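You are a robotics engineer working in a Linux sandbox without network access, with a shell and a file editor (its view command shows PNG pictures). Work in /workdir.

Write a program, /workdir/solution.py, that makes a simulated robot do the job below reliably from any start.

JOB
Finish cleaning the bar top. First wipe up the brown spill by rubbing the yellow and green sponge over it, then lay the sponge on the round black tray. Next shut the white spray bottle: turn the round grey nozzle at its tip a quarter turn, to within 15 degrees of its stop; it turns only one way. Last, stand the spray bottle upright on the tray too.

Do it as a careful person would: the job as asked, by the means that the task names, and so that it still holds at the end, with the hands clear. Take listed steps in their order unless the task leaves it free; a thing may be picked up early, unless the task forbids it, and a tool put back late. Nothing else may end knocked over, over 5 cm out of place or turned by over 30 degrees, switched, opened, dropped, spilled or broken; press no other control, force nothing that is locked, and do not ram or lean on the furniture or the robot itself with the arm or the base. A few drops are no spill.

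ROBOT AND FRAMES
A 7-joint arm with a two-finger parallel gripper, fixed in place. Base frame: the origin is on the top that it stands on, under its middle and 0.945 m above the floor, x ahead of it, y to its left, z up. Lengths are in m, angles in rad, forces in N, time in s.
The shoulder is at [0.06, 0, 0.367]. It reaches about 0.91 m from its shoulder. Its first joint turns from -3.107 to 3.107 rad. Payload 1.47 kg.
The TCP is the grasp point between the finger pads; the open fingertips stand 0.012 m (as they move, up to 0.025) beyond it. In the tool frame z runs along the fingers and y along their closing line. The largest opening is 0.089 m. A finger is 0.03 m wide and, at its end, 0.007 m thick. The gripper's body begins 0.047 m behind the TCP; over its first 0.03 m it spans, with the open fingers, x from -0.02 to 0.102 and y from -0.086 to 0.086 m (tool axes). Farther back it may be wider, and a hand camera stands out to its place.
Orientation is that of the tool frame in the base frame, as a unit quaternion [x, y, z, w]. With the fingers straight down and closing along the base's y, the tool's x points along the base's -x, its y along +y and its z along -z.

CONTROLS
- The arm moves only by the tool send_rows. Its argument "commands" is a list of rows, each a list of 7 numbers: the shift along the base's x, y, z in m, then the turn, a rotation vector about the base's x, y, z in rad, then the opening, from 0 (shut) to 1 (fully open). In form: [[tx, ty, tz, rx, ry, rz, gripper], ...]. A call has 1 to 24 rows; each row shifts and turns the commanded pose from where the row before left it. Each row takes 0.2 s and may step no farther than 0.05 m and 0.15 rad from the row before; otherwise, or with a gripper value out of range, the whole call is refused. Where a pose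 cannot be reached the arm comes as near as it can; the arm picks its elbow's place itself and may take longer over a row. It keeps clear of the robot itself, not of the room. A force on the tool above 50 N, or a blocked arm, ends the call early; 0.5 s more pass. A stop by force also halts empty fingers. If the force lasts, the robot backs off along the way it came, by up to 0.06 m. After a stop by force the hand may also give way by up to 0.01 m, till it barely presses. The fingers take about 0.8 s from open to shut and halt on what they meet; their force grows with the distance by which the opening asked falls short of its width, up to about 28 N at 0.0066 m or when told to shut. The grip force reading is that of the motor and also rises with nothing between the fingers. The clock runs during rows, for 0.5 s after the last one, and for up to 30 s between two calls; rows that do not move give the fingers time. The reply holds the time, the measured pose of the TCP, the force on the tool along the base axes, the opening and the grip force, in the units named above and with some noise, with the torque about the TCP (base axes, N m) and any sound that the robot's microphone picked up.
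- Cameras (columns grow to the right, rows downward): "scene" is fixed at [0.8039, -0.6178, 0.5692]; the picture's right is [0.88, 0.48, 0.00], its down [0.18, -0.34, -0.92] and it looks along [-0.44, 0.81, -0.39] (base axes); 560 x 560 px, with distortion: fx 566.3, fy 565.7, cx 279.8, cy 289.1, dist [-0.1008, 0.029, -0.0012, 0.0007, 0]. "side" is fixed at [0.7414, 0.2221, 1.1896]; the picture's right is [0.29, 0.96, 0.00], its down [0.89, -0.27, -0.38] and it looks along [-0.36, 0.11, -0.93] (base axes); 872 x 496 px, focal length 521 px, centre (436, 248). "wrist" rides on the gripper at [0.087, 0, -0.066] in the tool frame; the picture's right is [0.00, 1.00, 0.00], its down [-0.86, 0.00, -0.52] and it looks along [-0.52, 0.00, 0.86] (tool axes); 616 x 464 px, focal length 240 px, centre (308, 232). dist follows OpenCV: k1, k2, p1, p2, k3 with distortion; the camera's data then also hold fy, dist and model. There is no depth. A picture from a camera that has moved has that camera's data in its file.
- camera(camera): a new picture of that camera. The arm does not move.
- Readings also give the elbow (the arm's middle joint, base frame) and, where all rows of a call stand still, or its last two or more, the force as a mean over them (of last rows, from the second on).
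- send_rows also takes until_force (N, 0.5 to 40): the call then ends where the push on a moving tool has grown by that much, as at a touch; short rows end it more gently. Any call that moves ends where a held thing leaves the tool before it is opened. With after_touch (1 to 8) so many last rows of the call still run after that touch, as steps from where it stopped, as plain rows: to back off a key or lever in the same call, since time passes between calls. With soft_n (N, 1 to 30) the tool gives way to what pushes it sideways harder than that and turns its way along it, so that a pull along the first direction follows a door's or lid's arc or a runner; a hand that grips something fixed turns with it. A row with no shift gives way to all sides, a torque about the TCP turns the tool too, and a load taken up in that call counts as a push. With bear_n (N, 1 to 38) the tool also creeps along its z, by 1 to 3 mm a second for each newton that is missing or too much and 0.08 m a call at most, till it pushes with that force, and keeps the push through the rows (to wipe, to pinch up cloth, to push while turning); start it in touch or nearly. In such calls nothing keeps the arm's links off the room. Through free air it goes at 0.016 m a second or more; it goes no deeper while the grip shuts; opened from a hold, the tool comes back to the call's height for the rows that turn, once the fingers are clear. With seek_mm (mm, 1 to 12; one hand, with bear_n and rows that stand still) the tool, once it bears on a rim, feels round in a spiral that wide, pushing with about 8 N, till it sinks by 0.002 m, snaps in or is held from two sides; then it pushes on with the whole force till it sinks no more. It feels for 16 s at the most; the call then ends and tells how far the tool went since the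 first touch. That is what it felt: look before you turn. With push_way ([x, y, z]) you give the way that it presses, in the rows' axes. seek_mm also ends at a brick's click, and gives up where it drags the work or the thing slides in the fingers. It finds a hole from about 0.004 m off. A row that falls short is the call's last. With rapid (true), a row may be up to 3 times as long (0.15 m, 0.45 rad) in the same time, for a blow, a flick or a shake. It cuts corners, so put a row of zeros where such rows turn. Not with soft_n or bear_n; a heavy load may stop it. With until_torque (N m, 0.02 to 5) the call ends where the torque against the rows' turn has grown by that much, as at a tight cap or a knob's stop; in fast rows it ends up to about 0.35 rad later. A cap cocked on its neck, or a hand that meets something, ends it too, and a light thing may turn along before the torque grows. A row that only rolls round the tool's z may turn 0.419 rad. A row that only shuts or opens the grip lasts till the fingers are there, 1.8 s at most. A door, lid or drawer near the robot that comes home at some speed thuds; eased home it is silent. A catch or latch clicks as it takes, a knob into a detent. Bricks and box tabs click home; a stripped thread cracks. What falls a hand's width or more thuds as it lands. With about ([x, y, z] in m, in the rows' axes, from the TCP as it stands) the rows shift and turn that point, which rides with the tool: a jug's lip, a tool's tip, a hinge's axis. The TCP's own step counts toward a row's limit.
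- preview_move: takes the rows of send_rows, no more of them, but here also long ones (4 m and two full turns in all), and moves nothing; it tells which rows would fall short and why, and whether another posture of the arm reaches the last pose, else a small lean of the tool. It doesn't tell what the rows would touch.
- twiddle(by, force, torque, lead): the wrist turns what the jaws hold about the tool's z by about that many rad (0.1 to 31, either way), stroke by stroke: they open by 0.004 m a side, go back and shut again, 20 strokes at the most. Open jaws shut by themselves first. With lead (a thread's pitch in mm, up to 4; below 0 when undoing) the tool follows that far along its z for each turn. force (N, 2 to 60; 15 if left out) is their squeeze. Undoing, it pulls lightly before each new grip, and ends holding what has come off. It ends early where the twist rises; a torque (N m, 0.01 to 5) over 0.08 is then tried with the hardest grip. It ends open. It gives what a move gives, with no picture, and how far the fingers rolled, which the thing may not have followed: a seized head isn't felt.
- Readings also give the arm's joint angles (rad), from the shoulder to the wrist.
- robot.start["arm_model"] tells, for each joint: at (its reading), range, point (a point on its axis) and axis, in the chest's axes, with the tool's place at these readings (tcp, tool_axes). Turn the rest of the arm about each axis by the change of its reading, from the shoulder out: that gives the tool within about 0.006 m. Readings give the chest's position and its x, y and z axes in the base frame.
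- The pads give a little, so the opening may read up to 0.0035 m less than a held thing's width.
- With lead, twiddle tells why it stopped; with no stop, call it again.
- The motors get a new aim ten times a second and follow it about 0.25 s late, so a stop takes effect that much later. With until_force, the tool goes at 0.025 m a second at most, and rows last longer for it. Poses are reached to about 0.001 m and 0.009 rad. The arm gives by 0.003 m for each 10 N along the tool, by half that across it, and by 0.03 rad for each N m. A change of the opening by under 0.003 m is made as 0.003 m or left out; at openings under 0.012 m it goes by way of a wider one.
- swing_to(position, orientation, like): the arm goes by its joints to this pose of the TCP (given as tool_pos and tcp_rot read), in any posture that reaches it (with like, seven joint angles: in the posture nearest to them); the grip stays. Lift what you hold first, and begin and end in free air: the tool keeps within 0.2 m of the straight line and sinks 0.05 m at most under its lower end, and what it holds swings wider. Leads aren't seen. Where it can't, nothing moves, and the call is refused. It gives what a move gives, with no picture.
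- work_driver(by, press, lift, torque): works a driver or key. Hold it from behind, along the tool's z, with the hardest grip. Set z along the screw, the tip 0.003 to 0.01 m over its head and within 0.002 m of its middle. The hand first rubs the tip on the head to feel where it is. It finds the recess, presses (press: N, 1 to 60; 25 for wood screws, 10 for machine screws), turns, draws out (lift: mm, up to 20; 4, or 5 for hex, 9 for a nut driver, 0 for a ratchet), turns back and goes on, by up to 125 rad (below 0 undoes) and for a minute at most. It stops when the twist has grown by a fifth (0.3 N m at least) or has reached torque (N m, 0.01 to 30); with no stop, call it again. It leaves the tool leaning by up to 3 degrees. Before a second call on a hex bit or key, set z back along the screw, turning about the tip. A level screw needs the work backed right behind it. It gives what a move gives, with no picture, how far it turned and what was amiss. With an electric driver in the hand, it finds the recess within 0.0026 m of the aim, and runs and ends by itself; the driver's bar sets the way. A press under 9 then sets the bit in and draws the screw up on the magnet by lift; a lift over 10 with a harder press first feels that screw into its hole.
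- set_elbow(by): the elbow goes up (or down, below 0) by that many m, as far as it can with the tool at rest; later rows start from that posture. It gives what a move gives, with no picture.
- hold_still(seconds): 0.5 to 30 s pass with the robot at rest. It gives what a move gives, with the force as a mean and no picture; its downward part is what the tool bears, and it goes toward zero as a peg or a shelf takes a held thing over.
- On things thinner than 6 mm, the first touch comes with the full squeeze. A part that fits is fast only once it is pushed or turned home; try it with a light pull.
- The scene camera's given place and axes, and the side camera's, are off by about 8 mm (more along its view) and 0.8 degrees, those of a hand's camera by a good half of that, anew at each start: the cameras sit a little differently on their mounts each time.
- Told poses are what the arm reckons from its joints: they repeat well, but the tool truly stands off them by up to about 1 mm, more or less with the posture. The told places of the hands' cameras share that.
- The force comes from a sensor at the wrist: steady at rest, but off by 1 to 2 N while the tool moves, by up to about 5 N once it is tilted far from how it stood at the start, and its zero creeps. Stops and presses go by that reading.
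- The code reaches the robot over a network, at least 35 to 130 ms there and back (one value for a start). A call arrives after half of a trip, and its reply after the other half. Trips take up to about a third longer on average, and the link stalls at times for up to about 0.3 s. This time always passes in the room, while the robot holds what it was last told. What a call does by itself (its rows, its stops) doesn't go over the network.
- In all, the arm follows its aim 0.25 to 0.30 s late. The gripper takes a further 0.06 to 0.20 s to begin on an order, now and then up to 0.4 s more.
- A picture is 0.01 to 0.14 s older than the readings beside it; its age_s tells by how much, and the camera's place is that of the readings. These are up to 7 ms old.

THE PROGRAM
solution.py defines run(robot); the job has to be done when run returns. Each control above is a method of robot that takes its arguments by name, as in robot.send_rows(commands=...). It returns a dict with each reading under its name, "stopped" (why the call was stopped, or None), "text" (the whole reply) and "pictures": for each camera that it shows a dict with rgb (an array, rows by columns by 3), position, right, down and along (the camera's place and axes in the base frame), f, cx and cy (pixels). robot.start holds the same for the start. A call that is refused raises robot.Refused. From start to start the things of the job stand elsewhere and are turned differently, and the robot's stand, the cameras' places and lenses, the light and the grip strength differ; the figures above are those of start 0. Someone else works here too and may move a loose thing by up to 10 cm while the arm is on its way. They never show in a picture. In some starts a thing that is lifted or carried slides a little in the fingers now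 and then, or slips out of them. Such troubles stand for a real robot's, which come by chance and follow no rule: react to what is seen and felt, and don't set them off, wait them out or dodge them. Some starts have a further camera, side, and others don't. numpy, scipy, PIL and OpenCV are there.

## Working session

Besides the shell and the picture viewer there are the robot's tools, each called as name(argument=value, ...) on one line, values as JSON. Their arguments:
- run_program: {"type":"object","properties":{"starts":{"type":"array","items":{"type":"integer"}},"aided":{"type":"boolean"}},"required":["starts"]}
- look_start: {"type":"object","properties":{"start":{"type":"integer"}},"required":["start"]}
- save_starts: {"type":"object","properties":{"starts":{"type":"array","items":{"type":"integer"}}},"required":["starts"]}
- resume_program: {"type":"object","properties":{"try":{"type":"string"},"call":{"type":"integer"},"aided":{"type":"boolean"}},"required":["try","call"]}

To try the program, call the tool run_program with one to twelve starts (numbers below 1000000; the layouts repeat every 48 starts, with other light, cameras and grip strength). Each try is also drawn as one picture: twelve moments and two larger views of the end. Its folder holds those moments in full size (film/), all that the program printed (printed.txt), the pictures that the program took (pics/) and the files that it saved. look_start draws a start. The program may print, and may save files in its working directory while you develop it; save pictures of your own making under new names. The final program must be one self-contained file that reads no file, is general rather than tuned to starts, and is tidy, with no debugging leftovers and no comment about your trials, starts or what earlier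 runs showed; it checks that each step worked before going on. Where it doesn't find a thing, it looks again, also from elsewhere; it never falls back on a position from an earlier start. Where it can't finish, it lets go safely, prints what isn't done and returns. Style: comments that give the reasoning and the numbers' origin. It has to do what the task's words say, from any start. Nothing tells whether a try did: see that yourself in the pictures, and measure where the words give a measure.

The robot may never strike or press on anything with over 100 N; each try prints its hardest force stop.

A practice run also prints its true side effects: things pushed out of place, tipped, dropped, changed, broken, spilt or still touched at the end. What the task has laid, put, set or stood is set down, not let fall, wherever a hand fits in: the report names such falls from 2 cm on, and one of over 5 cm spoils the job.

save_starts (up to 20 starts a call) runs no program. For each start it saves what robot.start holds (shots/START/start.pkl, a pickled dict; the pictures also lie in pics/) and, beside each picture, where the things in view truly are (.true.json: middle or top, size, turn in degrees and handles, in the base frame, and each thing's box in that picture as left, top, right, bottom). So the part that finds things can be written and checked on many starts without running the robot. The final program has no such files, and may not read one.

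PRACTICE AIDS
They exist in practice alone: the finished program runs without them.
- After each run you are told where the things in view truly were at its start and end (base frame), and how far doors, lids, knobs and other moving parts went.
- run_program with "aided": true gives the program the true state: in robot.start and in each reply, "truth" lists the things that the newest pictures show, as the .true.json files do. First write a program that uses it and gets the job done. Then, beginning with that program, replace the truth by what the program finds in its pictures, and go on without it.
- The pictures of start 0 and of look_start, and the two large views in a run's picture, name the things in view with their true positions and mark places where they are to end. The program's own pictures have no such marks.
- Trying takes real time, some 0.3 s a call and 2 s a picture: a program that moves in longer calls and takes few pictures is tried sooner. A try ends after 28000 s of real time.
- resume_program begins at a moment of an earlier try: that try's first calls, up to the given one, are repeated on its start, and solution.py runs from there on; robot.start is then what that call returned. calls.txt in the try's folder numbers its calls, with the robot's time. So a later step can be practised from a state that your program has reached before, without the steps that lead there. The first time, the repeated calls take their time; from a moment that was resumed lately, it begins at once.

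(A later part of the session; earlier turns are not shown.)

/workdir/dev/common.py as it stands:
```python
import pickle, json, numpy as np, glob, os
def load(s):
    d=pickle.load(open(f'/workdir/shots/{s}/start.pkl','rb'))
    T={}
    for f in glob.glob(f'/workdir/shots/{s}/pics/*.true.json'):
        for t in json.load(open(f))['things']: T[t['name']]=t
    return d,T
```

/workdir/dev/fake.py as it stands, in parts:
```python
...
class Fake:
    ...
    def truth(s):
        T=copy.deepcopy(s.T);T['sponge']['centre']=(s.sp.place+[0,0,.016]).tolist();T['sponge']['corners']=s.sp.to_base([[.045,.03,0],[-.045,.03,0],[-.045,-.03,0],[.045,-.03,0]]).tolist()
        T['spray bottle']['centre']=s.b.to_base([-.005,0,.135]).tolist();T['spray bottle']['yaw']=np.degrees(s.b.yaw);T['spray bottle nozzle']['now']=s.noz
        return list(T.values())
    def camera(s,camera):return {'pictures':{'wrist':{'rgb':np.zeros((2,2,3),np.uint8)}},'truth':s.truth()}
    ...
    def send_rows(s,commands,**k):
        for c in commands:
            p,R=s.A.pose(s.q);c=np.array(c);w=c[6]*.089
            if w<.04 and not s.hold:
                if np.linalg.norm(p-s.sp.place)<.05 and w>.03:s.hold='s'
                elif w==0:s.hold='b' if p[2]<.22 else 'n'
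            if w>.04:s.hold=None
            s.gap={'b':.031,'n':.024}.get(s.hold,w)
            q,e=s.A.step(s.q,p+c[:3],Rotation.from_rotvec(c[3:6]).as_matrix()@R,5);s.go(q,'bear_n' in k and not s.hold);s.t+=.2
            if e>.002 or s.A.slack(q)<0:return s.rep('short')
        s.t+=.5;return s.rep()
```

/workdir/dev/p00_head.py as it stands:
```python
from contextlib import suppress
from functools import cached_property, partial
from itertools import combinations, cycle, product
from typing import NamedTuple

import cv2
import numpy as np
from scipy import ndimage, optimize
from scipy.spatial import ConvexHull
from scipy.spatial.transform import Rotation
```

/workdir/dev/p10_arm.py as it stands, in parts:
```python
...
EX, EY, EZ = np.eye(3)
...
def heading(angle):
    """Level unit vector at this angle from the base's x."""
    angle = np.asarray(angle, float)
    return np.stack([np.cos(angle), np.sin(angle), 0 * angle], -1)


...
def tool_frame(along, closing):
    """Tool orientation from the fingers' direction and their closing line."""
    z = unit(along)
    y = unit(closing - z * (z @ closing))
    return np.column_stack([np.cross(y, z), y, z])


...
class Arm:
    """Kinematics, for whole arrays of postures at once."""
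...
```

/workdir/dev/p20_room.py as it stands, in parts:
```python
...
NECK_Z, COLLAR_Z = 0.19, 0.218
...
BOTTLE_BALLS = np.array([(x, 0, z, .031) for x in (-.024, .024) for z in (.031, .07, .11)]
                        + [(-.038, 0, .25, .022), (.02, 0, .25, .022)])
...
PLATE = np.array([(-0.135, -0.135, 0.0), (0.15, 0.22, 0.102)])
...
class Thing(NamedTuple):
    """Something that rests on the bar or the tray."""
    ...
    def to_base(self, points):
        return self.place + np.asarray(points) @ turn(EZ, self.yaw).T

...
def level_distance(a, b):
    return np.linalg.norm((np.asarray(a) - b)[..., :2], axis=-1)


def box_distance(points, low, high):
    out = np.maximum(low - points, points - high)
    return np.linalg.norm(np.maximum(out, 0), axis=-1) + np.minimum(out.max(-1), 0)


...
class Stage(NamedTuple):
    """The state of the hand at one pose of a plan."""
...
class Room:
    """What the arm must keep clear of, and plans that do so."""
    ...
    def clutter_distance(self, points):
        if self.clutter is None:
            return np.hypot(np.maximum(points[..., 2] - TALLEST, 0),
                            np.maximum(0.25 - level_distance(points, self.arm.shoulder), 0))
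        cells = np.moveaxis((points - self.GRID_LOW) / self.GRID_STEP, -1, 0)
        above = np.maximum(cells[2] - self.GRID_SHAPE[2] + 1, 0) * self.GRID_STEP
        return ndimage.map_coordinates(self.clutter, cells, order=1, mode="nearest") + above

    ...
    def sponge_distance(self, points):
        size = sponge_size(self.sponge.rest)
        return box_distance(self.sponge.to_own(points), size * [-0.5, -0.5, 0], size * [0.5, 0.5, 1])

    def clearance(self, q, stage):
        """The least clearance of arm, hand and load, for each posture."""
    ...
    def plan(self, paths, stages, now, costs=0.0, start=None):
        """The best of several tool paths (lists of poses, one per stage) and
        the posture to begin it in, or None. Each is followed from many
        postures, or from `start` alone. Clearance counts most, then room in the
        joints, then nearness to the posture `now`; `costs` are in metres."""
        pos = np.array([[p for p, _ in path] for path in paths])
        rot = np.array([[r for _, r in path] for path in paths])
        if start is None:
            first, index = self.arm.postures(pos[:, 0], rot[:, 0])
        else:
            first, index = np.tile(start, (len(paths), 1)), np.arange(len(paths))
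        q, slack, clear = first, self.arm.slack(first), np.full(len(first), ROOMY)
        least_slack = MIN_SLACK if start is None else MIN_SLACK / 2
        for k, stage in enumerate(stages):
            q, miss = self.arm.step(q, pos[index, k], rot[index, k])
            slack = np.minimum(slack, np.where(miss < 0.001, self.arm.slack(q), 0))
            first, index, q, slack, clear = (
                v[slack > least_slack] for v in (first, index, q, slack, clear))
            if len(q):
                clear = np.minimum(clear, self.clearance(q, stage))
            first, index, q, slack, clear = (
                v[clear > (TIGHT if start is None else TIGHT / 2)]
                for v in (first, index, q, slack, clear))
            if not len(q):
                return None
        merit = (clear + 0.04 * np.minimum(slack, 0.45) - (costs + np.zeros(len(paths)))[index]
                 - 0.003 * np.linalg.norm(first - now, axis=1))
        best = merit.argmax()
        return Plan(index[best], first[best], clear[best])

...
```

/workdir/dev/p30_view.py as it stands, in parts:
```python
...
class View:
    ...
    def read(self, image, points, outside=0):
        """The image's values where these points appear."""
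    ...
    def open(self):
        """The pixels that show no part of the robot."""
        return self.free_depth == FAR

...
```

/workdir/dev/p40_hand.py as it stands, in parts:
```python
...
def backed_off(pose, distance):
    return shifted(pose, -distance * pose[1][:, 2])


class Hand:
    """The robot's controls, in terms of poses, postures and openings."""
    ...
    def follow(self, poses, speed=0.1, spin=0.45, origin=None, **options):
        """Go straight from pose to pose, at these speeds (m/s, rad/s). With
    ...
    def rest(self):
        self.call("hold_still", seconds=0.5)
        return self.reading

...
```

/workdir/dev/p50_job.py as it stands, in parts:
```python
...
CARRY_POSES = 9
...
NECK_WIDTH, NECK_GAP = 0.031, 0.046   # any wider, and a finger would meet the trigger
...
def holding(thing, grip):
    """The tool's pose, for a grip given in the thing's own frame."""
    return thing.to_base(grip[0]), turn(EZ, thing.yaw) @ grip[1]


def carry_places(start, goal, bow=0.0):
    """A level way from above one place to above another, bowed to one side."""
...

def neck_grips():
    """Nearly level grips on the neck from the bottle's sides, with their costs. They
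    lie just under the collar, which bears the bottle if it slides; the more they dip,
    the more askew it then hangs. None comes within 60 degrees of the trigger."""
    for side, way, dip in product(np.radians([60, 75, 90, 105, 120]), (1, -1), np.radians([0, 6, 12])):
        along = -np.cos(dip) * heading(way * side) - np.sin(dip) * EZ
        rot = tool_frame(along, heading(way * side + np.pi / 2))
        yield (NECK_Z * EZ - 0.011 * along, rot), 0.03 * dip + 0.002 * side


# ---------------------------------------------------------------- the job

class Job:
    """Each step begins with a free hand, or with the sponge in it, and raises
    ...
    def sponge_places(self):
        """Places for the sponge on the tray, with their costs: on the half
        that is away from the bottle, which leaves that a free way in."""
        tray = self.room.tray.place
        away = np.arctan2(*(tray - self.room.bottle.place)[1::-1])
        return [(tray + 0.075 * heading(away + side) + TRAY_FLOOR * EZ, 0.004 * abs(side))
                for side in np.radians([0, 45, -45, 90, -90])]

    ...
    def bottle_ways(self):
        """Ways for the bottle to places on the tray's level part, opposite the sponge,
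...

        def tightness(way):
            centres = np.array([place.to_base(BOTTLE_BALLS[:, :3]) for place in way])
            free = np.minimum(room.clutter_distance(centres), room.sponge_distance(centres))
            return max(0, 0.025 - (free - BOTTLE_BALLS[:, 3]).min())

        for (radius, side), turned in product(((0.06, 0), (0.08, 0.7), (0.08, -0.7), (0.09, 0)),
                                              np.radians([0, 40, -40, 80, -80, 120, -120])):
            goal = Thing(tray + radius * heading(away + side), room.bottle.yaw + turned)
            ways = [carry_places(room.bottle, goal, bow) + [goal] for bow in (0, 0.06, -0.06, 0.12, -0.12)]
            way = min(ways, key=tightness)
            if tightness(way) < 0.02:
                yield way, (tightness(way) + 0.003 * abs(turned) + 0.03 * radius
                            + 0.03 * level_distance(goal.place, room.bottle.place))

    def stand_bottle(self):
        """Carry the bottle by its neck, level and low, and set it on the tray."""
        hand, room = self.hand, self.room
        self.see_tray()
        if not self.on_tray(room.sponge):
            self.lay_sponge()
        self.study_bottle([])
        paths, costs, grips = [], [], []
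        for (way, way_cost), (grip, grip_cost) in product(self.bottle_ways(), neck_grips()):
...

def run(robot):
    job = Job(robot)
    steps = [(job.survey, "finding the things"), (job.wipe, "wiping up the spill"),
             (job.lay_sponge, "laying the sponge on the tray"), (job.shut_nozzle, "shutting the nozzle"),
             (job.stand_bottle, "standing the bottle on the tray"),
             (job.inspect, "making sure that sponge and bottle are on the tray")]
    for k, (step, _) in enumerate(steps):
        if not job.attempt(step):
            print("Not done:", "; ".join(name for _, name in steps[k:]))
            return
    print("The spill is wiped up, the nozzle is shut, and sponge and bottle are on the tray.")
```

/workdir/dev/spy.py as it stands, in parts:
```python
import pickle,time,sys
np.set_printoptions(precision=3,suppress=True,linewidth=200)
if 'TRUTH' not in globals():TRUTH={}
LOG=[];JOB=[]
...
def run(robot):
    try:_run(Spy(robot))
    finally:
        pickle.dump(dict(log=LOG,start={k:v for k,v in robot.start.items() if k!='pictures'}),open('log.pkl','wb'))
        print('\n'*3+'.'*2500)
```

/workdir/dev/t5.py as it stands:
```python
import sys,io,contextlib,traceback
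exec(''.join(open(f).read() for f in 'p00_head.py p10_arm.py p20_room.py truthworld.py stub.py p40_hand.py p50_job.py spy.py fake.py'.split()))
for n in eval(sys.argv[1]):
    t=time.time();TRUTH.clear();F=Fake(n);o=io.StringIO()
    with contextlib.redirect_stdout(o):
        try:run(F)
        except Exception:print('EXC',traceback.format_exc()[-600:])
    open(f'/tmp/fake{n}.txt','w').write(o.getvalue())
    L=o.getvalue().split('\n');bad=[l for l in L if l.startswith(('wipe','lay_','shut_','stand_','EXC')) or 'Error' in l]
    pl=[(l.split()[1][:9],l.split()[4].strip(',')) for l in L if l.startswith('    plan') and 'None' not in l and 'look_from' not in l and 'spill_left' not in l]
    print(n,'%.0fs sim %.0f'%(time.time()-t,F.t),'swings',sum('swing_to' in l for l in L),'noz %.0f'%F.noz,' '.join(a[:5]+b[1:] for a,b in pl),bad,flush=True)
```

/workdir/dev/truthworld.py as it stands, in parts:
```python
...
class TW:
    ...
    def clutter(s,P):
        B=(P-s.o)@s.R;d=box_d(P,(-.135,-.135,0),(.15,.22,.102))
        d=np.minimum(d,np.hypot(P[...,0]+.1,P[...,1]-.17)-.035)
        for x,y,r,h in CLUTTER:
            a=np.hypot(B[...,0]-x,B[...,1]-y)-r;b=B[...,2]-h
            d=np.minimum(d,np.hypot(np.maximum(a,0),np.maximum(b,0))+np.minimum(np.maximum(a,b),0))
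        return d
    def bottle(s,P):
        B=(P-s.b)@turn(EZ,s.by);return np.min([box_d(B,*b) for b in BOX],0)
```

```bash
cd /workdir/dev; cat > stub.py <<'E'
import pickle,time
np.set_printoptions(precision=3,suppress=True,linewidth=200)
TRUTH={};LOG=[];SP=[0]
class Mount:
    def calibrate(s,v):return True
class View:
    def __init__(s,*a):pass
def find_tray(v,near=None):return Thing(np.array(TRUTH['round tray']['centre'])*[1,1,0])
def find_bottle(v,guess=None):w=TW(TRUTH);return Thing(w.b,w.by)
def as_seen(v,b):return b
def bottle_match(v,b):return .7 if level_distance(b.place,find_bottle(v).place)<.004 else .2
def find_sponge(v,tray=None):w=TW(TRUTH);return Thing(w.s,w.sy)
def find_spill(v):return TW(TRUTH).spill+.056*heading(np.arange(20)*np.pi/10)
def spill_remains(v,s):return np.zeros((0,3)),1
def nozzle_scores(v,b):return 3*np.exp(-((np.arange(91)-TRUTH['spray bottle nozzle']['now'])/5)**2)
def map_clutter(v,room,spill):
    w=TW(TRUTH);P=np.stack(np.indices(Room.GRID_SHAPE),-1)*Room.GRID_STEP+Room.GRID_LOW
    return np.stack([w.clutter(p) for p in P])
E
sed -i 's/s.b.to_base(\[-.005,0,.135\])/s.b.to_base([-.002,0,.135])/; s/if w>.04:s.hold=None/if w>.04 or w>.034 and s.hold=="b":s.hold=None/' fake.py
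sed -i "s/l.startswith(('wipe','lay_','shut_','stand_','EXC'))/l.startswith(('wipe','lay_','shut_','stand_','EXC','survey','inspect','Not','After'))/; s/'spill_left' not in l/'look_past' not in l/" t5.py
(OMP_NUM_THREADS=1 timeout 560 python t5.py 'range(0,48,2)' > o0.txt 2>&1 & OMP_NUM_THREADS=1 timeout 560 python t5.py 'range(1,48,2)' > o1.txt 2>&1; wait); cat o0.txt o1.txt | cut -c1-250
```

```text
0 10s sim 182 swings 47 noz 0 plan_.031 carry.031 carry.036 turn_.053 stand.049 []
2 29s sim 256 swings 92 noz -0 plan_.055 press.046 plan_.055 carry.055 carry.036 turn_.055 ['stand_bottle: no way to carry the bottle to the tray', 'stand_bottle: no way to carry the bottle to the tray', 'stand_bottle: no way to carry the bottle to t
4 11s sim 188 swings 48 noz 0 plan_.055 carry.055 carry.036 turn_.055 stand.052 []
6 17s sim 203 swings 50 noz 0 plan_.05 press.031 plan_.05 press.045 plan_.054 carry.054 carry.036 turn_.055 stand.054 []
8 16s sim 213 swings 57 noz 0 plan_.055 press.029 plan_.055 press.022 plan_.055 carry.055 carry.036 turn_.055 stand.055 []
10 15s sim 209 swings 58 noz 0 plan_.055 press.055 plan_.054 carry.054 carry.036 turn_.055 stand.054 []
12 13s sim 179 swings 46 noz 0 plan_.055 carry.055 carry.036 turn_.055 stand.055 []
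14 15s sim 192 swings 52 noz -0 plan_.055 carry.053 carry.036 turn_.055 stand.055 []
16 9s sim 182 swings 45 noz 0 plan_.055 carry.054 carry.036 turn_.055 stand.035 []
18 14s sim 175 swings 46 noz 0 plan_.055 carry.055 carry.019 carry.052 turn_.055 stand.055 []
20 11s sim 181 swings 48 noz 0 plan_.055 carry.055 carry.036 turn_.055 stand.049 []
22 11s sim 199 swings 51 noz 0 plan_.048 press.054 plan_.048 carry.048 carry.036 turn_.055 stand.055 []
24 12s sim 194 swings 48 noz 0 plan_.055 press.055 plan_.055 carry.055 carry.036 turn_.055 stand.04 []
26 12s sim 209 swings 55 noz -0 plan_.055 press.051 plan_.055 carry.055 carry.036 turn_.055 stand.044 []
28 14s sim 176 swings 44 noz 0 plan_.055 carry.055 carry.036 turn_.055 stand.054 []
30 15s sim 195 swings 48 noz -0 plan_.055 carry.055 carry.036 turn_.055 turn_.055 stand.054 []
32 16s sim 193 swings 47 noz -0 plan_.055 carry.055 carry.036 turn_.055 turn_.055 stand.054 []
34 12s sim 198 swings 52 noz 0 plan_.055 carry.055 carry.036 turn_.055 stand.051 []
36 11s sim 188 swings 50 noz -0 plan_.055 carry.055 carry.036 turn_.055 stand.055 []
38 13s sim 200 swings 52 noz 0 plan_.055 press.047 plan_.055 carry.055 carry.036 turn_.055 stand.055 []
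40 10s sim 191 swings 46 noz 0 plan_.055 press.055 plan_.055 carry.055 carry.036 turn_.055 stand.041 []
42 12s sim 195 swings 49 noz 0 plan_.055 press.055 plan_.055 carry.055 carry.036 turn_.055 stand.049 []
44 13s sim 201 swings 52 noz -0 plan_.055 press.035 plan_.055 carry.055 carry.036 turn_.055 stand.055 []
46 16s sim 202 swings 53 noz 0 plan_.055 press.055 plan_.055 carry.055 carry.036 turn_.055 stand.055 []
1 15s sim 205 swings 55 noz 0 plan_.051 press.055 plan_.055 carry.05 carry.036 turn_.055 stand.051 []
3 14s sim 189 swings 47 noz -0 plan_.055 carry.055 carry.036 turn_.055 stand.055 []
5 16s sim 198 swings 49 noz -0 plan_.055 carry.055 carry.036 turn_.055 turn_.055 stand.054 []
7 16s sim 199 swings 50 noz 0 plan_.04 plan_.055 press.035 plan_.055 carry.055 carry.036 turn_.055 stand.051 []
9 21s sim 195 swings 43 noz -0 plan_.035 plan_.055 press.027 plan_.055 carry.055 carry.036 turn_.055 turn_.055 stand.055 []
11 13s sim 183 swings 49 noz 0 plan_.055 carry.051 carry.036 turn_.055 stand.055 []
13 11s sim 195 swings 48 noz 0 plan_.055 press.055 plan_.055 carry.055 carry.036 turn_.055 stand.03 []
15 15s sim 177 swings 43 noz 0 plan_.055 carry.054 carry.036 turn_.055 stand.055 []
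17 10s sim 174 swings 41 noz -0 plan_.055 carry.049 carry.036 turn_.055 stand.033 []
19 11s sim 218 swings 59 noz 0 plan_.055 press.032 plan_.05 press.047 plan_.055 carry.055 carry.036 turn_.055 stand.035 []
21 9s sim 183 swings 46 noz -0 plan_.04 carry.033 carry.034 turn_.055 stand.043 []
23 12s sim 180 swings 45 noz 0 plan_.055 carry.055 carry.036 turn_.055 stand.055 []
25 12s sim 183 swings 42 noz 0 plan_.055 press.055 plan_.055 carry.055 carry.036 turn_.055 stand.037 []
27 13s sim 177 swings 43 noz 0 plan_.054 carry.045 carry.036 turn_.055 stand.055 []
29 12s sim 174 swings 42 noz 0 plan_.055 carry.055 carry.036 turn_.055 stand.055 []
31 10s sim 206 swings 52 noz 0 plan_.055 press.055 plan_.055 carry.055 carry.036 turn_.055 stand.024 []
33 15s sim 190 swings 53 noz -0 plan_.055 carry.055 carry.036 turn_.055 stand.055 []
35 10s sim 204 swings 55 noz 0 plan_.049 press.028 plan_.038 carry.038 carry.036 turn_.055 stand.049 []
37 13s sim 195 swings 49 noz 0 plan_.055 press.055 plan_.055 carry.055 carry.036 turn_.055 stand.043 []
39 14s sim 189 swings 50 noz 0 plan_.037 carry.041 carry.036 turn_.055 stand.055 []
41 14s sim 205 swings 53 noz 0 plan_.027 plan_.055 press.055 plan_.055 carry.054 carry.036 turn_.055 stand.055 []
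43 14s sim 184 swings 43 noz 0 plan_.055 press.055 plan_.055 carry.055 carry.036 turn_.055 stand.051 []
45 9s sim 178 swings 42 noz -0 plan_.053 carry.053 carry.036 turn_.055 stand.044 []
47 10s sim 183 swings 48 noz -0 plan_.045 carry.045 carry.036 turn_.052 stand.046 []
```

```bash
cd /workdir/dev; grep -n 'plan stand\|stand_bottle:' /tmp/fake2.txt | head -4; cat > t8.py <<'E'
import sys
exec(''.join(open(f).read() for f in 'p00_head.py p10_arm.py p20_room.py truthworld.py stub.py p40_hand.py p50_job.py fake.py'.split()))
for n in eval(sys.argv[1]):
    F=Fake(n);TRUTH.update(F.T);J=Job(F);R=J.room;W=F.W
    R.tray=Thing(W.o);R.bottle=Thing(W.b,W.by);R.clutter=map_clutter(0,0,0);R.sponge=Thing(J.sponge_places()[0][0])
    ways=list(J.bottle_ways());print(n,'bottle',W.b,'bar',(W.b-W.o)@W.R,'yaw',np.degrees(W.by).round(),'tray',W.o,len(ways))
    stages=[Stage(NECK_GAP,touch='bottle')]*2+[Stage(NECK_GAP,carrying_bottle=True)]*(CARRY_POSES+2)
    for dip in (0,12,24):
        o=[]
        for side in range(-135,136,15):
            along=-np.cos(np.radians(dip))*heading(np.radians(side))-np.sin(np.radians(dip))*EZ;g=(NECK_Z*EZ-.011*along,tool_frame(along,heading(np.radians(side+90))))
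            P=[]
            for w,c in ways:
                p=[holding(x,g) for x in [R.bottle]+w];P.append([backed_off(p[0],.07)]+p+[backed_off(p[-1],.07)])
            pl=P and J.plan(P,stages,[c for w,c in ways])
            if pl:o.append('%d:%.0f'%(side,pl.clearance*1e3))
        print('   dip',dip,*o)
E
(OMP_NUM_THREADS=1 python t8.py '(2,31,13,17)' > o0.txt & OMP_NUM_THREADS=1 python t8.py '(16,19,25,24)' > o1.txt; wait); cat o0.txt o1.txt
```

```text
136:stand_bottle: no way to carry the bottle to the tray
167:stand_bottle: no way to carry the bottle to the tray
198:stand_bottle: no way to carry the bottle to the tray
232:stand_bottle: no way to carry the bottle to the tray
2 bottle [0.206 0.181 0.   ] bar [ 0.326 -0.282  0.   ] yaw -4.0 tray [0.636 0.212 0.   ] 0
   dip 0
   dip 12
   dip 24
31 bottle [0.249 0.361 0.   ] bar [ 0.168 -0.378  0.   ] yaw -47.0 tray [0.636 0.212 0.   ] 28
   dip 0 -30:26
   dip 12 -135:22 -45:34 -30:30 -15:30 0:30 15:24 30:30 60:32
   dip 24 -135:24 -120:29 -45:32 -30:30 -15:30 0:30 15:30 30:30 45:32 60:36 75:40
13 bottle [0.294 0.254 0.   ] bar [ 0.212 -0.272  0.   ] yaw -92.0 tray [0.636 0.212 0.   ] 28
   dip 0 -135:25 0:26
   dip 12 -135:33 -120:27 -15:30 0:31 15:30 60:26 105:37
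   dip 24 -135:24 -120:36 -105:40 -90:32 -15:30 0:30 15:30 30:30 45:32 60:36 75:40 90:43 105:40 120:36 135:24
17 bottle [0.223 0.338 0.   ] bar [ 0.153 -0.381  0.   ] yaw -92.0 tray [0.601 0.177 0.   ] 28
   dip 0 30:25
   dip 12 -135:23 -120:31 0:31 30:30 45:32 60:32 75:24 90:25 105:33 120:24
   dip 24 -135:24 -120:36 -105:40 -90:43 0:30 15:30 30:30 45:32 60:36 75:38 90:43 105:40 120:36 135:24
16 bottle [0.264 0.316 0.   ] bar [ 0.189 -0.337  0.   ] yaw -61.0 tray [0.636 0.212 0.   ] 28
   dip 0
   dip 12 -30:27 -15:30 15:23 30:22 45:23 75:35
   dip 24 -135:24 -120:36 -30:30 -15:30 0:30 15:30 30:30 45:32 60:36 75:40 90:43 135:24
19 bottle [0.331 0.27  0.   ] bar [ 0.174 -0.257  0.   ] yaw -61.0 tray [0.636 0.212 0.   ] 28
   dip 0 -120:26 -30:25
   dip 12 -135:22 -120:35 -45:34 -30:31 15:23 30:27
   dip 24 -135:24 -120:36 -45:32 -30:30 -15:30 0:30 15:30 30:30 45:31 60:36 75:40 135:24
25 bottle [0.212 0.285 0.   ] bar [ 0.199 -0.352  0.   ] yaw -73.0 tray [0.601 0.177 0.   ] 28
   dip 0 90:25
   dip 12 0:31 15:28 45:35 75:24 90:37 105:51 120:27 135:33
   dip 24 -135:24 -120:36 -15:30 0:30 15:30 30:28 45:32 60:36 75:40 90:43 105:40 120:36 135:24
24 bottle [0.214 0.274 0.   ] bar [ 0.254 -0.342  0.   ] yaw -59.0 tray [0.636 0.212 0.   ] 28
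   dip 0 -15:31 135:41
   dip 12 -30:25 -15:30 0:29 30:26 45:30 60:39 75:40 90:55 105:51 120:41 135:33
   dip 24 -135:24 -30:30 -15:30 0:30 15:30 30:30 45:32 60:36 75:40 90:43 105:40 120:36 135:24
```

```bash
cd /workdir/dev; python - <<'E'
s=open('p50_job.py').read()
a=s.index('def neck_grips');b=s.index('# ---------------------------------------------------------------- the job')
s=s[:a]+'''def neck_grips():
    """Nearly level grips on the neck, with their costs. They lie just under the collar,
    which bears the bottle if it slides; the more they dip, the more askew it then hangs.
    The best come from a little behind its sides; none within 60 degrees of the trigger."""
    for side, dip in product(np.radians(np.arange(-120, 121, 15)), np.radians([0, 6, 12, 20])):
        along = -np.cos(dip) * heading(side) - np.sin(dip) * EZ
        rot = tool_frame(along, heading(side + np.pi / 2))
        yield (NECK_Z * EZ - 0.011 * along, rot), 0.15 * dip ** 2 + 0.005 * abs(abs(side) - 1.3)


'''+s[b:]
a=s.index('        def tightness(way):');b=s.index('    def stand_bottle')
s=s[:a]+'''        def tightness(way):
            """By how much each place falls short of 0.025 m of clearance."""
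            centres = np.array([place.to_base(BOTTLE_BALLS[:, :3]) for place in way])
            free = np.min([room.clutter_distance(centres), room.sponge_distance(centres),
                           box_distance(centres, *PLATE)], 0)
            return np.maximum(0, 0.025 - (free - BOTTLE_BALLS[:, 3]).min(1))

        for (radius, side), turned in product(((0.06, 0), (0.08, 0.7), (0.08, -0.7), (0.09, 0)),
                                              np.radians([0, 40, -40, 80, -80, 120, -120])):
            goal = Thing(tray + radius * heading(away + side), room.bottle.yaw + turned)
            ways = [carry_places(room.bottle, goal, bow) + [goal] for bow in (0, 0.06, -0.06, 0.12, -0.12)]
            way = min(ways, key=lambda way: round(tightness(way)[1:].max(), 2))
            first, *later = tightness(way)
            if max(later) < max(0.02, first):
                yield way, (max(later) + 0.003 * abs(turned) + 0.03 * radius
                            + 0.03 * level_distance(goal.place, room.bottle.place))

'''+s[b:]
open('p50_job.py','w').write(s)
s=open('p20_room.py').read()
s=s.replace('''            if len(q):
                clear = np.minimum(clear, self.clearance(q, stage))
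''','''            parts = np.array_split(q, len(q) // 1000 + 1)      # to keep the arrays small
            clear = np.minimum(clear, np.concatenate([self.clearance(part, stage) for part in parts]))
''')
open('p20_room.py','w').write(s)
E
(OMP_NUM_THREADS=1 timeout 560 python t5.py '(2,31,13,17)' > o0.txt 2>&1 & OMP_NUM_THREADS=1 timeout 560 python t5.py '(16,19,25,57)' > o1.txt 2>&1; wait); cat o0.txt o1.txt | cut -c1-250; grep -h 'plan stand' /tmp/fake{2,31,13}.txt
```

```text
2 19s sim 195 swings 50 noz -0 plan_.055 press.046 plan_.055 carry.055 carry.036 turn_.055 stand.047 []
31 15s sim 209 swings 54 noz 0 plan_.055 press.055 plan_.055 carry.055 carry.036 turn_.055 stand.035 []
13 15s sim 206 swings 55 noz 0 plan_.055 press.055 plan_.055 carry.055 carry.036 turn_.055 stand.035 []
17 14s sim 174 swings 41 noz -0 plan_.055 carry.049 carry.036 turn_.055 stand.046 []
16 13s sim 182 swings 45 noz 0 plan_.055 carry.054 carry.036 turn_.055 stand.035 []
19 16s sim 223 swings 62 noz 0 plan_.055 press.032 plan_.05 press.047 plan_.055 carry.055 carry.036 turn_.055 stand.035 []
25 16s sim 183 swings 42 noz 0 plan_.055 press.055 plan_.055 carry.055 carry.036 turn_.055 stand.037 []
57 26s sim 200 swings 46 noz -0 plan_.035 plan_.055 press.027 plan_.055 carry.055 carry.036 turn_.055 turn_.055 stand.055 []
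    plan stand_bottle 1904 (1241, 0.047, array([ 1.147, -1.531, -2.023,  2.622, -0.43 ,  1.338, -1.808])) 7.3s
    plan stand_bottle 1904 (777, 0.035, array([-1.303,  1.667,  1.129,  2.563, -0.415,  0.74 , -1.683])) 5.9s
    plan stand_bottle 1904 (645, 0.035, array([-1.015,  1.078,  0.474,  2.529, -2.199, -0.892, -0.062])) 4.7s
```

```bash
cd /workdir/dev; sed -i '/if DEBUG/d; /^SPECKLED=1;DEBUG=0/d' p31_find.py p32_bottle.py
sed -i '/^    H0=/d; /global DBG/d' p33_map.py
python - <<'E'
s=open('p00_head.py').read()
if not s.startswith('"""'):
    s='''"""Wipe up the spill, lay the sponge on the tray, shut the spray bottle's nozzle
and stand the bottle on the tray.

Everything is found with the hand camera, which is first calibrated on its own
pictures. All else on the bar is mapped as an obstacle, and each grip is chosen
together with the arm's whole path that follows from it.
"""
'''+s
open('p00_head.py','w').write(s)
s=open('spy.py').read()
if '_fb=' not in s:
    s=s.replace("def run(robot):","""def _log(name,show):
    f=globals()[name]
    def g(*a,**k):
        r=f(*a,**k);print('    '+name,show(r));return r
    globals()[name]=g
_fb=lambda t:t and (t.place,round(float(np.degrees(t.yaw)),1),t.rest)
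for _n in ('find_tray','find_bottle','find_sponge'):_log(_n,_fb)
_log('find_spill',lambda p:None if p is None else (len(p),p.mean(0)))
_log('spill_remains',lambda r:(len(r[0]),r[1]))
_log('nozzle_scores',lambda r:(int(r.argmax()),round(float(r.max()),2)))
_bm=bottle_match
def bottle_match(v,b):
    r=_bm(v,b)
    if sys._getframe(1).f_code.co_name=='bottle_in_place':print('    match %.2f'%r)
    return r
def run(robot):""")
    s=s.replace("print('\\n'*3+'.'*2500)","print('\\n'*3+'.'*10)")
open('spy.py','w').write(s)
E
cat > build.sh <<'E'
cd /workdir/dev
python - "$@" <<'P'
import sys
parts=[open(f).read().strip('\n') for f in 'p00_head.py p10_arm.py p20_room.py p30_view.py p31_find.py p32_bottle.py p33_map.py p40_hand.py p50_job.py'.split()+sys.argv[1:]]
open('../solution.py','w').write('\n\n\n'.join(parts)+'\n')
P
python -m py_compile ../solution.py; wc -l ../solution.py
E
sh build.sh spy.py; tail -25 spy.py; python -m pyflakes ../solution.py 2>&1 | head
```

```text
1947 ../solution.py
_run=run
_plan=Room.plan
def _p(self,paths,stages,now,costs=0.0,start=None):
    t=time.time();r=_plan(self,paths,stages,now,costs,start);print('    plan',sys._getframe(2).f_code.co_name,len(paths),r and (int(r.index),round(float(r.clearance),3),r.posture),'%.1fs'%(time.time()-t));return r
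Room.plan=_p
def _log(name,show):
    f=globals()[name]
    def g(*a,**k):
        r=f(*a,**k);print('    '+name,show(r));return r
    globals()[name]=g
_fb=lambda t:t and (t.place,round(float(np.degrees(t.yaw)),1),t.rest)
for _n in ('find_tray','find_bottle','find_sponge'):_log(_n,_fb)
_log('find_spill',lambda p:None if p is None else (len(p),p.mean(0)))
_log('spill_remains',lambda r:(len(r[0]),r[1]))
_log('nozzle_scores',lambda r:(int(r.argmax()),round(float(r.max()),2)))
_bm=bottle_match
def bottle_match(v,b):
    r=_bm(v,b)
    if sys._getframe(1).f_code.co_name=='bottle_in_place':print('    match %.2f'%r)
    return r
def run(robot):
    try:_run(Spy(robot))
    finally:
        pickle.dump(dict(log=LOG,start={k:v for k,v in robot.start.items() if k!='pictures'}),open('log.pkl','wb'))
        print('\n'*3+'.'*10)
python3.13: No module named pyflakes
```

```bash
cd /workdir/dev; python - <<'E'
s=open('spy.py').read()
s=s.replace("import pickle,time,sys\n","""import pickle,time,sys,builtins,io
_OUT=io.StringIO()
def print(*a,**k):
    builtins.print(*a,file=_OUT,**k)
    f=sys._getframe(1)
    if f.f_code.co_name in ('attempt','wipe','run') or 'LOOSE' in str(a[0]) and 'sponge' not in str(a):builtins.print(*a,**k)
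""")
s=s.replace("print('\\n'*3+'.'*10)","open('spy.txt','w').write(_OUT.getvalue())")
open('spy.py','w').write(s)
s=open('t5.py').read()
s=s.replace("t=time.time();TRUTH.clear()","t=time.time();_OUT=io.StringIO();TRUTH.clear()").replace("open(f'/tmp/fake{n}.txt','w').write(o.getvalue())","o=_OUT;open(f'/tmp/fake{n}.txt','w').write(o.getvalue())").replace("print(n,'%.0fs sim","builtins.print(n,'%.0fs sim")
open('t5.py','w').write(s)
E
sh build.sh spy.py
```

```text
1952 ../solution.py
```

run_program(starts=[100,105], aided=true)

```text
start 100: the program ran to its end; ended at 673 s after 516 calls; force stops 0; side effects: bellini tipped; spray tipped; jigger was pushed out of place; bellini was pushed out of place; nectarine was pushed out of place; spray was dropped, not set down; picture: runs/010_start100/film.png
truly, at the start (base frame, m): sponge middle [0.279, -0.135, 0.016]; round tray middle [0.636, -0.212, 0.012], turned -45.0 degrees; spray bottle nozzle middle [0.552, -0.629, 0.259], turned to 90.0 degrees (shut 0.0, open 90.0); spray bottle middle [0.599, -0.644, 0.135], turned -18.0 degrees
truly, at the end (base frame, m): sponge middle [0.599, -0.101, 0.02]; round tray middle [0.637, -0.212, 0.012], turned -45.0 degrees; spray bottle nozzle middle [0.392, 0.221, 0.028], turned to 5.6 degrees (shut 0.0, open 90.0); spray bottle middle [0.486, 0.125, 0.028], turned -114.0 degrees; pour spout middle [0.475, 0.222, 0.307], turned -23.0 degrees; pour spout middle [0.579, 0.187, 0.301], turned -20.0 degrees
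truly, parts that move: spray bottle nozzle turns from 0 (shut) to 90 (open) degrees: 90 at the start, -0 to 90 on the way, 5.6 at the end; spray bottle trigger turns from 0 (shut) to 20 (open) degrees: -0 at the start, -0 to -0 on the way, -0 at the end; ring pull turns from 0 (shut) to 85 (open) degrees: -0 at the start, -0 to -0 on the way, -0 at the end; scored flap turns from 0 (shut) to 80 (open) degrees: 0 at the start, 0 to 0 on the way, 0 at the end; second bar drawer unit drawer slides from 0 (shut) to 475 (open) mm: 0 at the start, 0 to 0 on the way, 0 at the end
      TRUTH LOOSE spray bottle [0.679, -0.276, 0.139] -> [0.669, -0.218, 0.143] 6
      TRUTH LOOSE spray bottle [0.669, -0.218, 0.143] -> [0.64, -0.16, 0.201] 22
      TRUTH LOOSE spray bottle [0.64, -0.16, 0.201] -> [0.612, -0.132, 0.25] 21
      TRUTH LOOSE spray bottle [0.612, -0.132, 0.25] -> [0.598, -0.052, 0.296] 22
      TRUTH LOOSE spray bottle [0.598, -0.052, 0.296] -> [0.486, 0.125, 0.028] 91
inspect: the upright bottle is not to be seen
      TRUTH LOOSE spirit measure [0.339, -0.035, 0.044] -> [0.368, -0.243, 0.044] 0
inspect: the upright bottle is not to be seen
inspect: the upright bottle is not to be seen
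inspect: the upright bottle is not to be seen
inspect: the upright bottle is not to be seen
Not done: making sure that sponge and bottle are on the tray

start 105: the program ran to its end; ended at 310 s after 191 calls; force stops 0; side effects: none; picture: runs/010_start105/film.png
truly, at the start (base frame, m): sponge middle [0.182, -0.067, 0.016]; round tray middle [0.566, -0.141, 0.012], turned -45.0 degrees; spray bottle nozzle middle [0.586, -0.591, 0.259], turned to 90.0 degrees (shut 0.0, open 90.0); spray bottle middle [0.601, -0.544, 0.135], turned 72.0 degrees; twist-off cap middle [0.41, 0.135, 0.226], turned -15.0 degrees; scored flap middle [0.415, 0.009, 0.095], turned to 0.0 degrees (shut 0.0, open 80.0); ring pull middle [0.395, 0.018, 0.097], turned to -0.0 degrees (shut 0.0, open 85.0); pour spout middle [0.51, 0.253, 0.301], turned -21.0 degrees; pour spout middle [0.403, 0.29, 0.307], turned -21.0 degrees; lemon-lime soda can middle [0.403, 0.014, 0.05], turned -25.0 degrees; peach bellini bottle middle [0.41, 0.135, 0.113], turned -15.0 degrees; ice cube middle [0.758, 0.018, 0.194], turned -47.0 degrees; ice cube middle [0.788, 0.008, 0.221], turned -38.0 degrees; ice cube middle [0.777, -0.005, 0.194], turned -51.0 degrees; ice cube middle [0.791, 0.024, 0.195], turned -51.0 degrees; spirit measure middle [0.269, 0.035, 0.044], turned -45.0 degrees
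truly, at the end (base frame, m): sponge middle [0.559, -0.066, 0.02]; round tray middle [0.566, -0.141, 0.012], turned -45.0 degrees; spray bottle nozzle middle [0.591, -0.248, 0.263], turned to 1.6 degrees (shut 0.0, open 90.0); spray bottle middle [0.573, -0.202, 0.139], turned 111.0 degrees; twist-off cap middle [0.41, 0.135, 0.226], turned -15.0 degrees; pour spout middle [0.51, 0.253, 0.301], turned -21.0 degrees; pour spout middle [0.403, 0.29, 0.307], turned -21.0 degrees; ice cube middle [0.758, 0.018, 0.194], turned -47.0 degrees; ice cube middle [0.788, 0.008, 0.221], turned -38.0 degrees; scored flap middle [0.415, 0.009, 0.095], turned to 0.0 degrees (shut 0.0, open 80.0); ring pull middle [0.395, 0.018, 0.097], turned to -0.0 degrees (shut 0.0, open 85.0); ice cube middle [0.777, -0.005, 0.194], turned -51.0 degrees; spray bottle trigger middle [0.587, -0.236, 0.229], turned to -0.0 degrees (shut 0.0, open 20.0); peach bellini bottle middle [0.41, 0.135, 0.113], turned -15.0 degrees; peach vodka bottle middle [0.51, 0.253, 0.143], turned -21.0 degrees; lemon-lime soda can middle [0.403, 0.014, 0.05], turned -25.0 degrees
truly, parts that move: spray bottle nozzle turns from 0 (shut) to 90 (open) degrees: 90 at the start, 1.6 to 90 on the way, 1.6 at the end; scored flap turns from 0 (shut) to 80 (open) degrees: 0 at the start, 0 to 0 on the way, 0 at the end; ring pull turns from 0 (shut) to 85 (open) degrees: -0 at the start, -0 to -0 on the way, -0 at the end; spray bottle trigger turns from 0 (shut) to 20 (open) degrees: -0 at the start, -0 to -0 on the way, -0 at the end; top bar drawer unit drawer slides from 0 (shut) to 475 (open) mm: 0 at the start, 0 to 0 on the way, 0 at the end; second bar drawer unit drawer slides from 0 (shut) to 475 (open) mm: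 0 at the start, 0 to 0 on the way, 0 at the end
The spill is wiped up, the nozzle is shut, and sponge and bottle are on the tray.
```

```bash
cd /workdir/runs/010_start100; grep -n 'plan stand_bottle' spy.txt; awk '/plan stand_bottle/{f=1} f' spy.txt | head -50 | cut -c1-230; grep 'turn_nozzle<shut.* send_rows\|match\|nozzle_sc' spy.txt ../010_start105/spy.txt | cut -d: -f2- | cut -c1-230
```

```text
159:    plan stand_bottle 1904 (537, 0.051, array([-0.938,  1.244,  0.659,  1.196, -2.338,  1.424,  2.182])) 1.3s
    plan stand_bottle 1904 (537, 0.051, array([-0.938,  1.244,  0.659,  1.196, -2.338,  1.424,  2.182])) 1.3s
137 stand_bottle<attempt send_rows t 201.9 [0.5184, -0.6041, 0.3353] F [0.0, -0.2, -0.4] M [0.03, -0.03, 0.03] gap 0.046 0.1   
138 stand_bottle<attempt swing_to t 203.0 [0.5375, -0.5847, 0.3354] F [0.2, -0.2, 0.0] M [0.03, 0.01, 0.03] gap 0.046 0.1 dq 0.01  
139 stand_bottle<attempt swing_to t 204.8 [0.5124, -0.5458, 0.2324] F [0.3, 0.0, -0.1] M [0.0, 0.05, 0.01] gap 0.046 0.0 dq 0.02  
140 stand_bottle<attempt swing_to t 206.5 [0.5253, -0.5565, 0.2235] F [0.5, 0.6, 0.2] M [-0.05, 0.06, -0.01] gap 0.046 0.0 dq 0.04  
141 stand_bottle<attempt swing_to t 208.2 [0.617, -0.559, 0.2884] F [-0.2, 1.0, -0.5] M [-0.12, 0.01, 0.05] gap 0.046 0.1 dq 0.07  
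142 stand_bottle<attempt swing_to t 209.6 [0.6038, -0.5646, 0.1987] F [0.2, 1.3, -0.4] M [-0.07, 0.0, -0.01] gap 0.046 0.0 dq 0.07  
143 stand_bottle<attempt send_rows t 210.4 [0.6036, -0.5647, 0.1985] F [-0.1, 1.3, -0.6] M [-0.09, 0.0, 0.04] gap 0.046 0.0   
144 bottle_in_place<stand_bottle<attempt hold_still t 211.5 [0.6036, -0.5647, 0.1984] F [-0.1, 1.1, -0.5] M [-0.07, 0.0, 0.02] gap 0.046 0.0   
145 bottle_in_place<stand_bottle<attempt PIC 29
    match 0.72
146 stand_bottle<attempt send_rows t 214.1 [0.5997, -0.6335, 0.1908] F [0.3, 2.0, -1.7] M [-0.15, -0.02, -0.01] gap 0.046 0.0   
147 stand_bottle<attempt hold_still t 215.2 [0.5993, -0.6339, 0.1907] F [0.2, 1.6, -1.7] M [-0.15, -0.02, -0.01] gap 0.046 0.1   
148 stand_bottle<attempt hold_still t 216.2 [0.5993, -0.6339, 0.1907] F [0.2, 1.5, -1.8] M [-0.15, -0.02, -0.02] gap 0.046 0.1   
149 stand_bottle<attempt send_rows t 217.6 [0.5996, -0.634, 0.1915] F [2.0, 1.3, 0.1] M [-0.09, -0.04, 0.01] gap 0.0313 27.8   
      TRUTH moved spray bottle [0.597, -0.644, 0.135] -> [0.597, -0.645, 0.177] 0
150 stand_bottle<attempt send_rows t 219.7 [0.5999, -0.6343, 0.2331] F [-0.2, 1.6, -8.7] M [-0.04, -0.02, 0.05] gap 0.0313 28.4   
151 stand_bottle<attempt hold_still t 220.8 [0.5998, -0.6345, 0.2336] F [-0.1, 1.5, -8.6] M [-0.02, -0.01, 0.04] gap 0.0313 28.0   
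152 stand_bottle<attempt hold_still t 221.8 [0.5997, -0.6345, 0.2335] F [-0.1, 1.6, -8.6] M [-0.01, -0.01, 0.04] gap 0.0313 28.1   
      TRUTH moved spray bottle [0.597, -0.645, 0.177] -> [0.658, -0.368, 0.175] 1
153 stand_bottle<attempt send_rows t 227.9 [0.6599, -0.3578, 0.2317] F [-0.1, 1.3, -8.3] M [0.01, 0.0, 0.04] gap 0.0313 27.8   
      TRUTH moved spray bottle [0.658, -0.368, 0.175] -> [0.678, -0.275, 0.175] 1
154 stand_bottle<attempt send_rows t 230.3 [0.6803, -0.2653, 0.2321] F [0.4, 1.4, -8.8] M [-0.03, 0.01, -0.04] gap 0.0313 28.2   
155 stand_bottle<attempt hold_still t 231.3 [0.6802, -0.2653, 0.2321] F [0.4, 1.3, -8.4] M [0.01, 0.01, -0.04] gap 0.0313 27.9   
156 stand_bottle<attempt hold_still t 232.4 [0.6802, -0.2653, 0.2321] F [0.3, 1.4, -8.3] M [0.02, 0.0, -0.02] gap 0.0313 27.5   
157 lower<let_go<stand_bottle hold_still t 233.4 [0.6802, -0.2653, 0.2321] F [0.3, 1.2, -8.4] M [0.0, 0.01, -0.04] gap 0.0313 27.9   
158 lower<let_go<stand_bottle hold_still t 234.4 [0.6802, -0.2653, 0.2321] F [0.4, 1.3, -8.4] M [0.01, 0.01, -0.03] gap 0.0313 28.1   
      TRUTH moved spray bottle [0.678, -0.275, 0.175] -> [0.678, -0.276, 0.139] 0
159 lower<let_go<stand_bottle send_rows t 238.8 [0.6808, -0.2664, 0.1957] F [0.5, 1.4, -4.5] M [-0.08, 0.01, 0.06] gap 0.0313 28.0  stopped in row 18: the force on the tool changed by as much as was ask 
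160 lower<let_go<stand_bottle hold_still t 239.8 [0.6804, -0.2654, 0.1958] F [0.8, 1.0, -4.9] M [-0.12, 0.0, 0.02] gap 0.0313 27.7   
161 lower<let_go<stand_bottle hold_still t 240.9 [0.6804, -0.2653, 0.1958] F [0.6, 1.1, -5.0] M [-0.12, -0.01, 0.05] gap 0.0313 28.0   
162 let_go<stand_bottle<attempt send_rows t 242.1 [0.6804, -0.2653, 0.1959] F [-0.2, 1.3, -0.6] M [-0.09, 0.0, 0.05] gap 0.0357 0.0   
163 let_go<stand_bottle<attempt send_rows t 243.4 [0.6803, -0.2653, 0.1953] F [0.1, 1.2, -1.9] M [-0.09, -0.05, 0.03] gap 0.0456 0.0   
      TRUTH LOOSE sponge [0.641, -0.138, 0.02] -> [0.639, -0.125, 0.02] 
      TRUTH LOOSE spray bottle [0.679, -0.276, 0.139] -> [0.669, -0.218, 0.143] 6
164 let_go<stand_bottle<attempt send_rows t 245.6 [0.684, -0.1964, 0.2026] F [0.0, 0.8, -5.1] M [-0.1, -0.15, -0.03] gap 0.0456 0.0   
    plan look_from 192 (108, 0.055, array([-0.17 ,  1.169,  1.599,  1.282, -1.982,  2.532,  2.182])) 0.2s
      TRUTH LOOSE sponge [0.639, -0.125, 0.02] -> [0.598, -0.101, 0.02] 
      TRUTH LOOSE spray bottle [0.669, -0.218, 0.143] -> [0.64, -0.16, 0.201] 22
165 look_from<overview<see_tray swing_to t 246.9 [0.663, -0.1626, 0.2676] F [0.1, 2.0, -7.9] M [-0.08, -0.29, 0.02] gap 0.0456 0.1 dq 0.08  
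      TRUTH LOOSE spray bottle [0.64, -0.16, 0.201] -> [0.612, -0.132, 0.25] 21
166 look_from<overview<see_tray swing_to t 247.8 [0.634, -0.1349, 0.3172] F [0.5, 2.2, -7.5] M [-0.11, -0.28, 0.02] gap 0.0456 0.0 dq 0.08  
      TRUTH LOOSE spray bottle [0.612, -0.132, 0.25] -> [0.598, -0.052, 0.296] 22
167 look_from<overview<see_tray swing_to t 248.8 [0.6184, -0.0578, 0.3631] F [0.8, 1.6, -7.8] M [-0.07, -0.27, -0.04] gap 0.0456 0.1 dq 0.09  
      TRUTH LOOSE spray bottle [0.598, -0.052, 0.296] -> [0.486, 0.125, 0.028] 91
168 look_from<overview<see_tray swing_to t 250.7 [0.6136, 0.0961, 0.3928] F [0.0, 0.7, -0.4] M [-0.09, -0.01, 0.0] gap 0.0456 0.0 dq 0.10  ['heard: thud, thud']
170 look_from<overview<see_tray PIC 30
    plan look_from 192 (81, 0.055, array([-1.145,  0.929,  1.558,  1.079, -0.974,  1.84 ,  2.306])) 0.2s
171 look_from<overview<see_tray swing_to t 254.1 [0.6287, -0.0873, 0.3784] F [-0.3, 0.7, -0.2] M [-0.11, -0.03, 0.04] gap 0.0456 0.0 dq 0.09  
172 look_from<overview<see_tray swing_to t 255.4 [0.6016, -0.2481, 0.4317] F [-0.3, -0.3, -0.3] M [0.04, -0.04, 0.01] gap 0.0456 0.0 dq 0.03  
    match 0.74
    match 0.72
    nozzle_scores (3, 1.38)
    match 0.72
    match 0.66
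    match 0.60
    nozzle_scores (49, 2.31)
    match 0.65
    match 0.57
    nozzle_scores (4, 2.38)
    match 0.68
```

View /workdir/runs/010_start100/film.png

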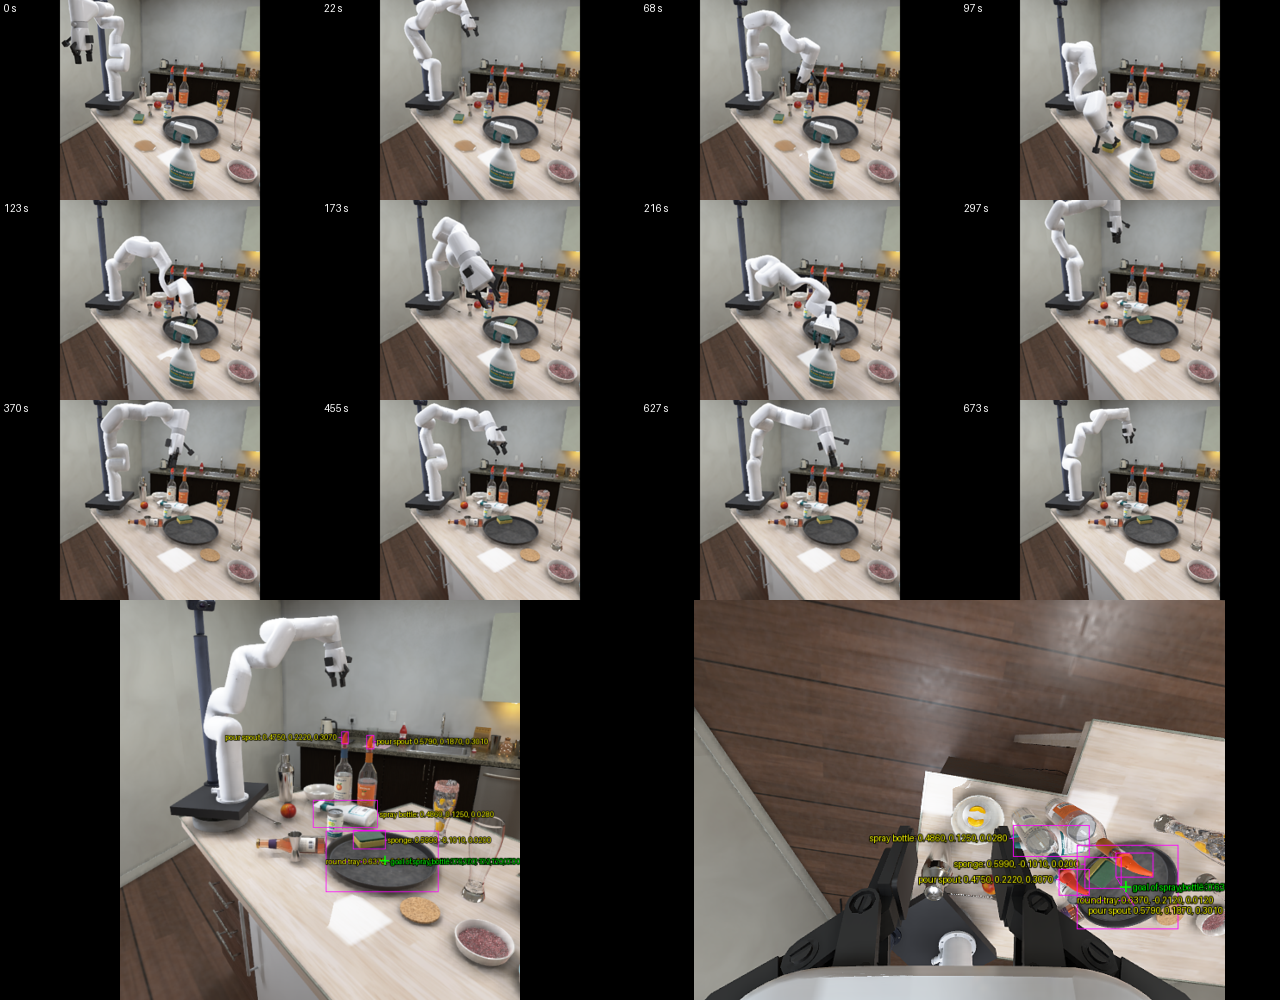

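```bash
cd /workdir/dev; sed -n 158,166p ../runs/010_start100/calls.txt | cut -c1-200; cat > e4.py <<'E'
def run(robot):
    arm=Arm(robot.start) if 'arm_model' in robot.start else None
    h=Hand(robot,arm,None);h.opening=0.046;ims=[]
    def st(tag):
        h.rest();r=robot.camera(camera='wrist');ims.append(r['pictures']['wrist']['rgb'])
        T={t['name']:t for t in r['truth']};b=T.get('spray bottle',{})
        print(tag,h.reading['tool_pos'],h.reading['ft_force'],h.reading['wrist_torque'],h.gap,b.get('centre'),b.get('yaw'),b.get('tilt'))
    st('start')
    for k in range(5):
        h.follow([backed_off(h.pose,.005)],speed=.05);st(k)
    cv2.imwrite('s.png',np.vstack([np.hstack(ims[:3]),np.hstack(ims[3:])])[...,::-1])
E
sh build.sh e4.py
```

```text
158 234.4 s hold_still
159 238.8 s send_rows
160 239.8 s hold_still
161 240.9 s hold_still
162 242.1 s send_rows
163 243.4 s send_rows
164 245.6 s send_rows
165 246.9 s swing_to
166 247.8 s swing_to
1903 ../solution.py
```

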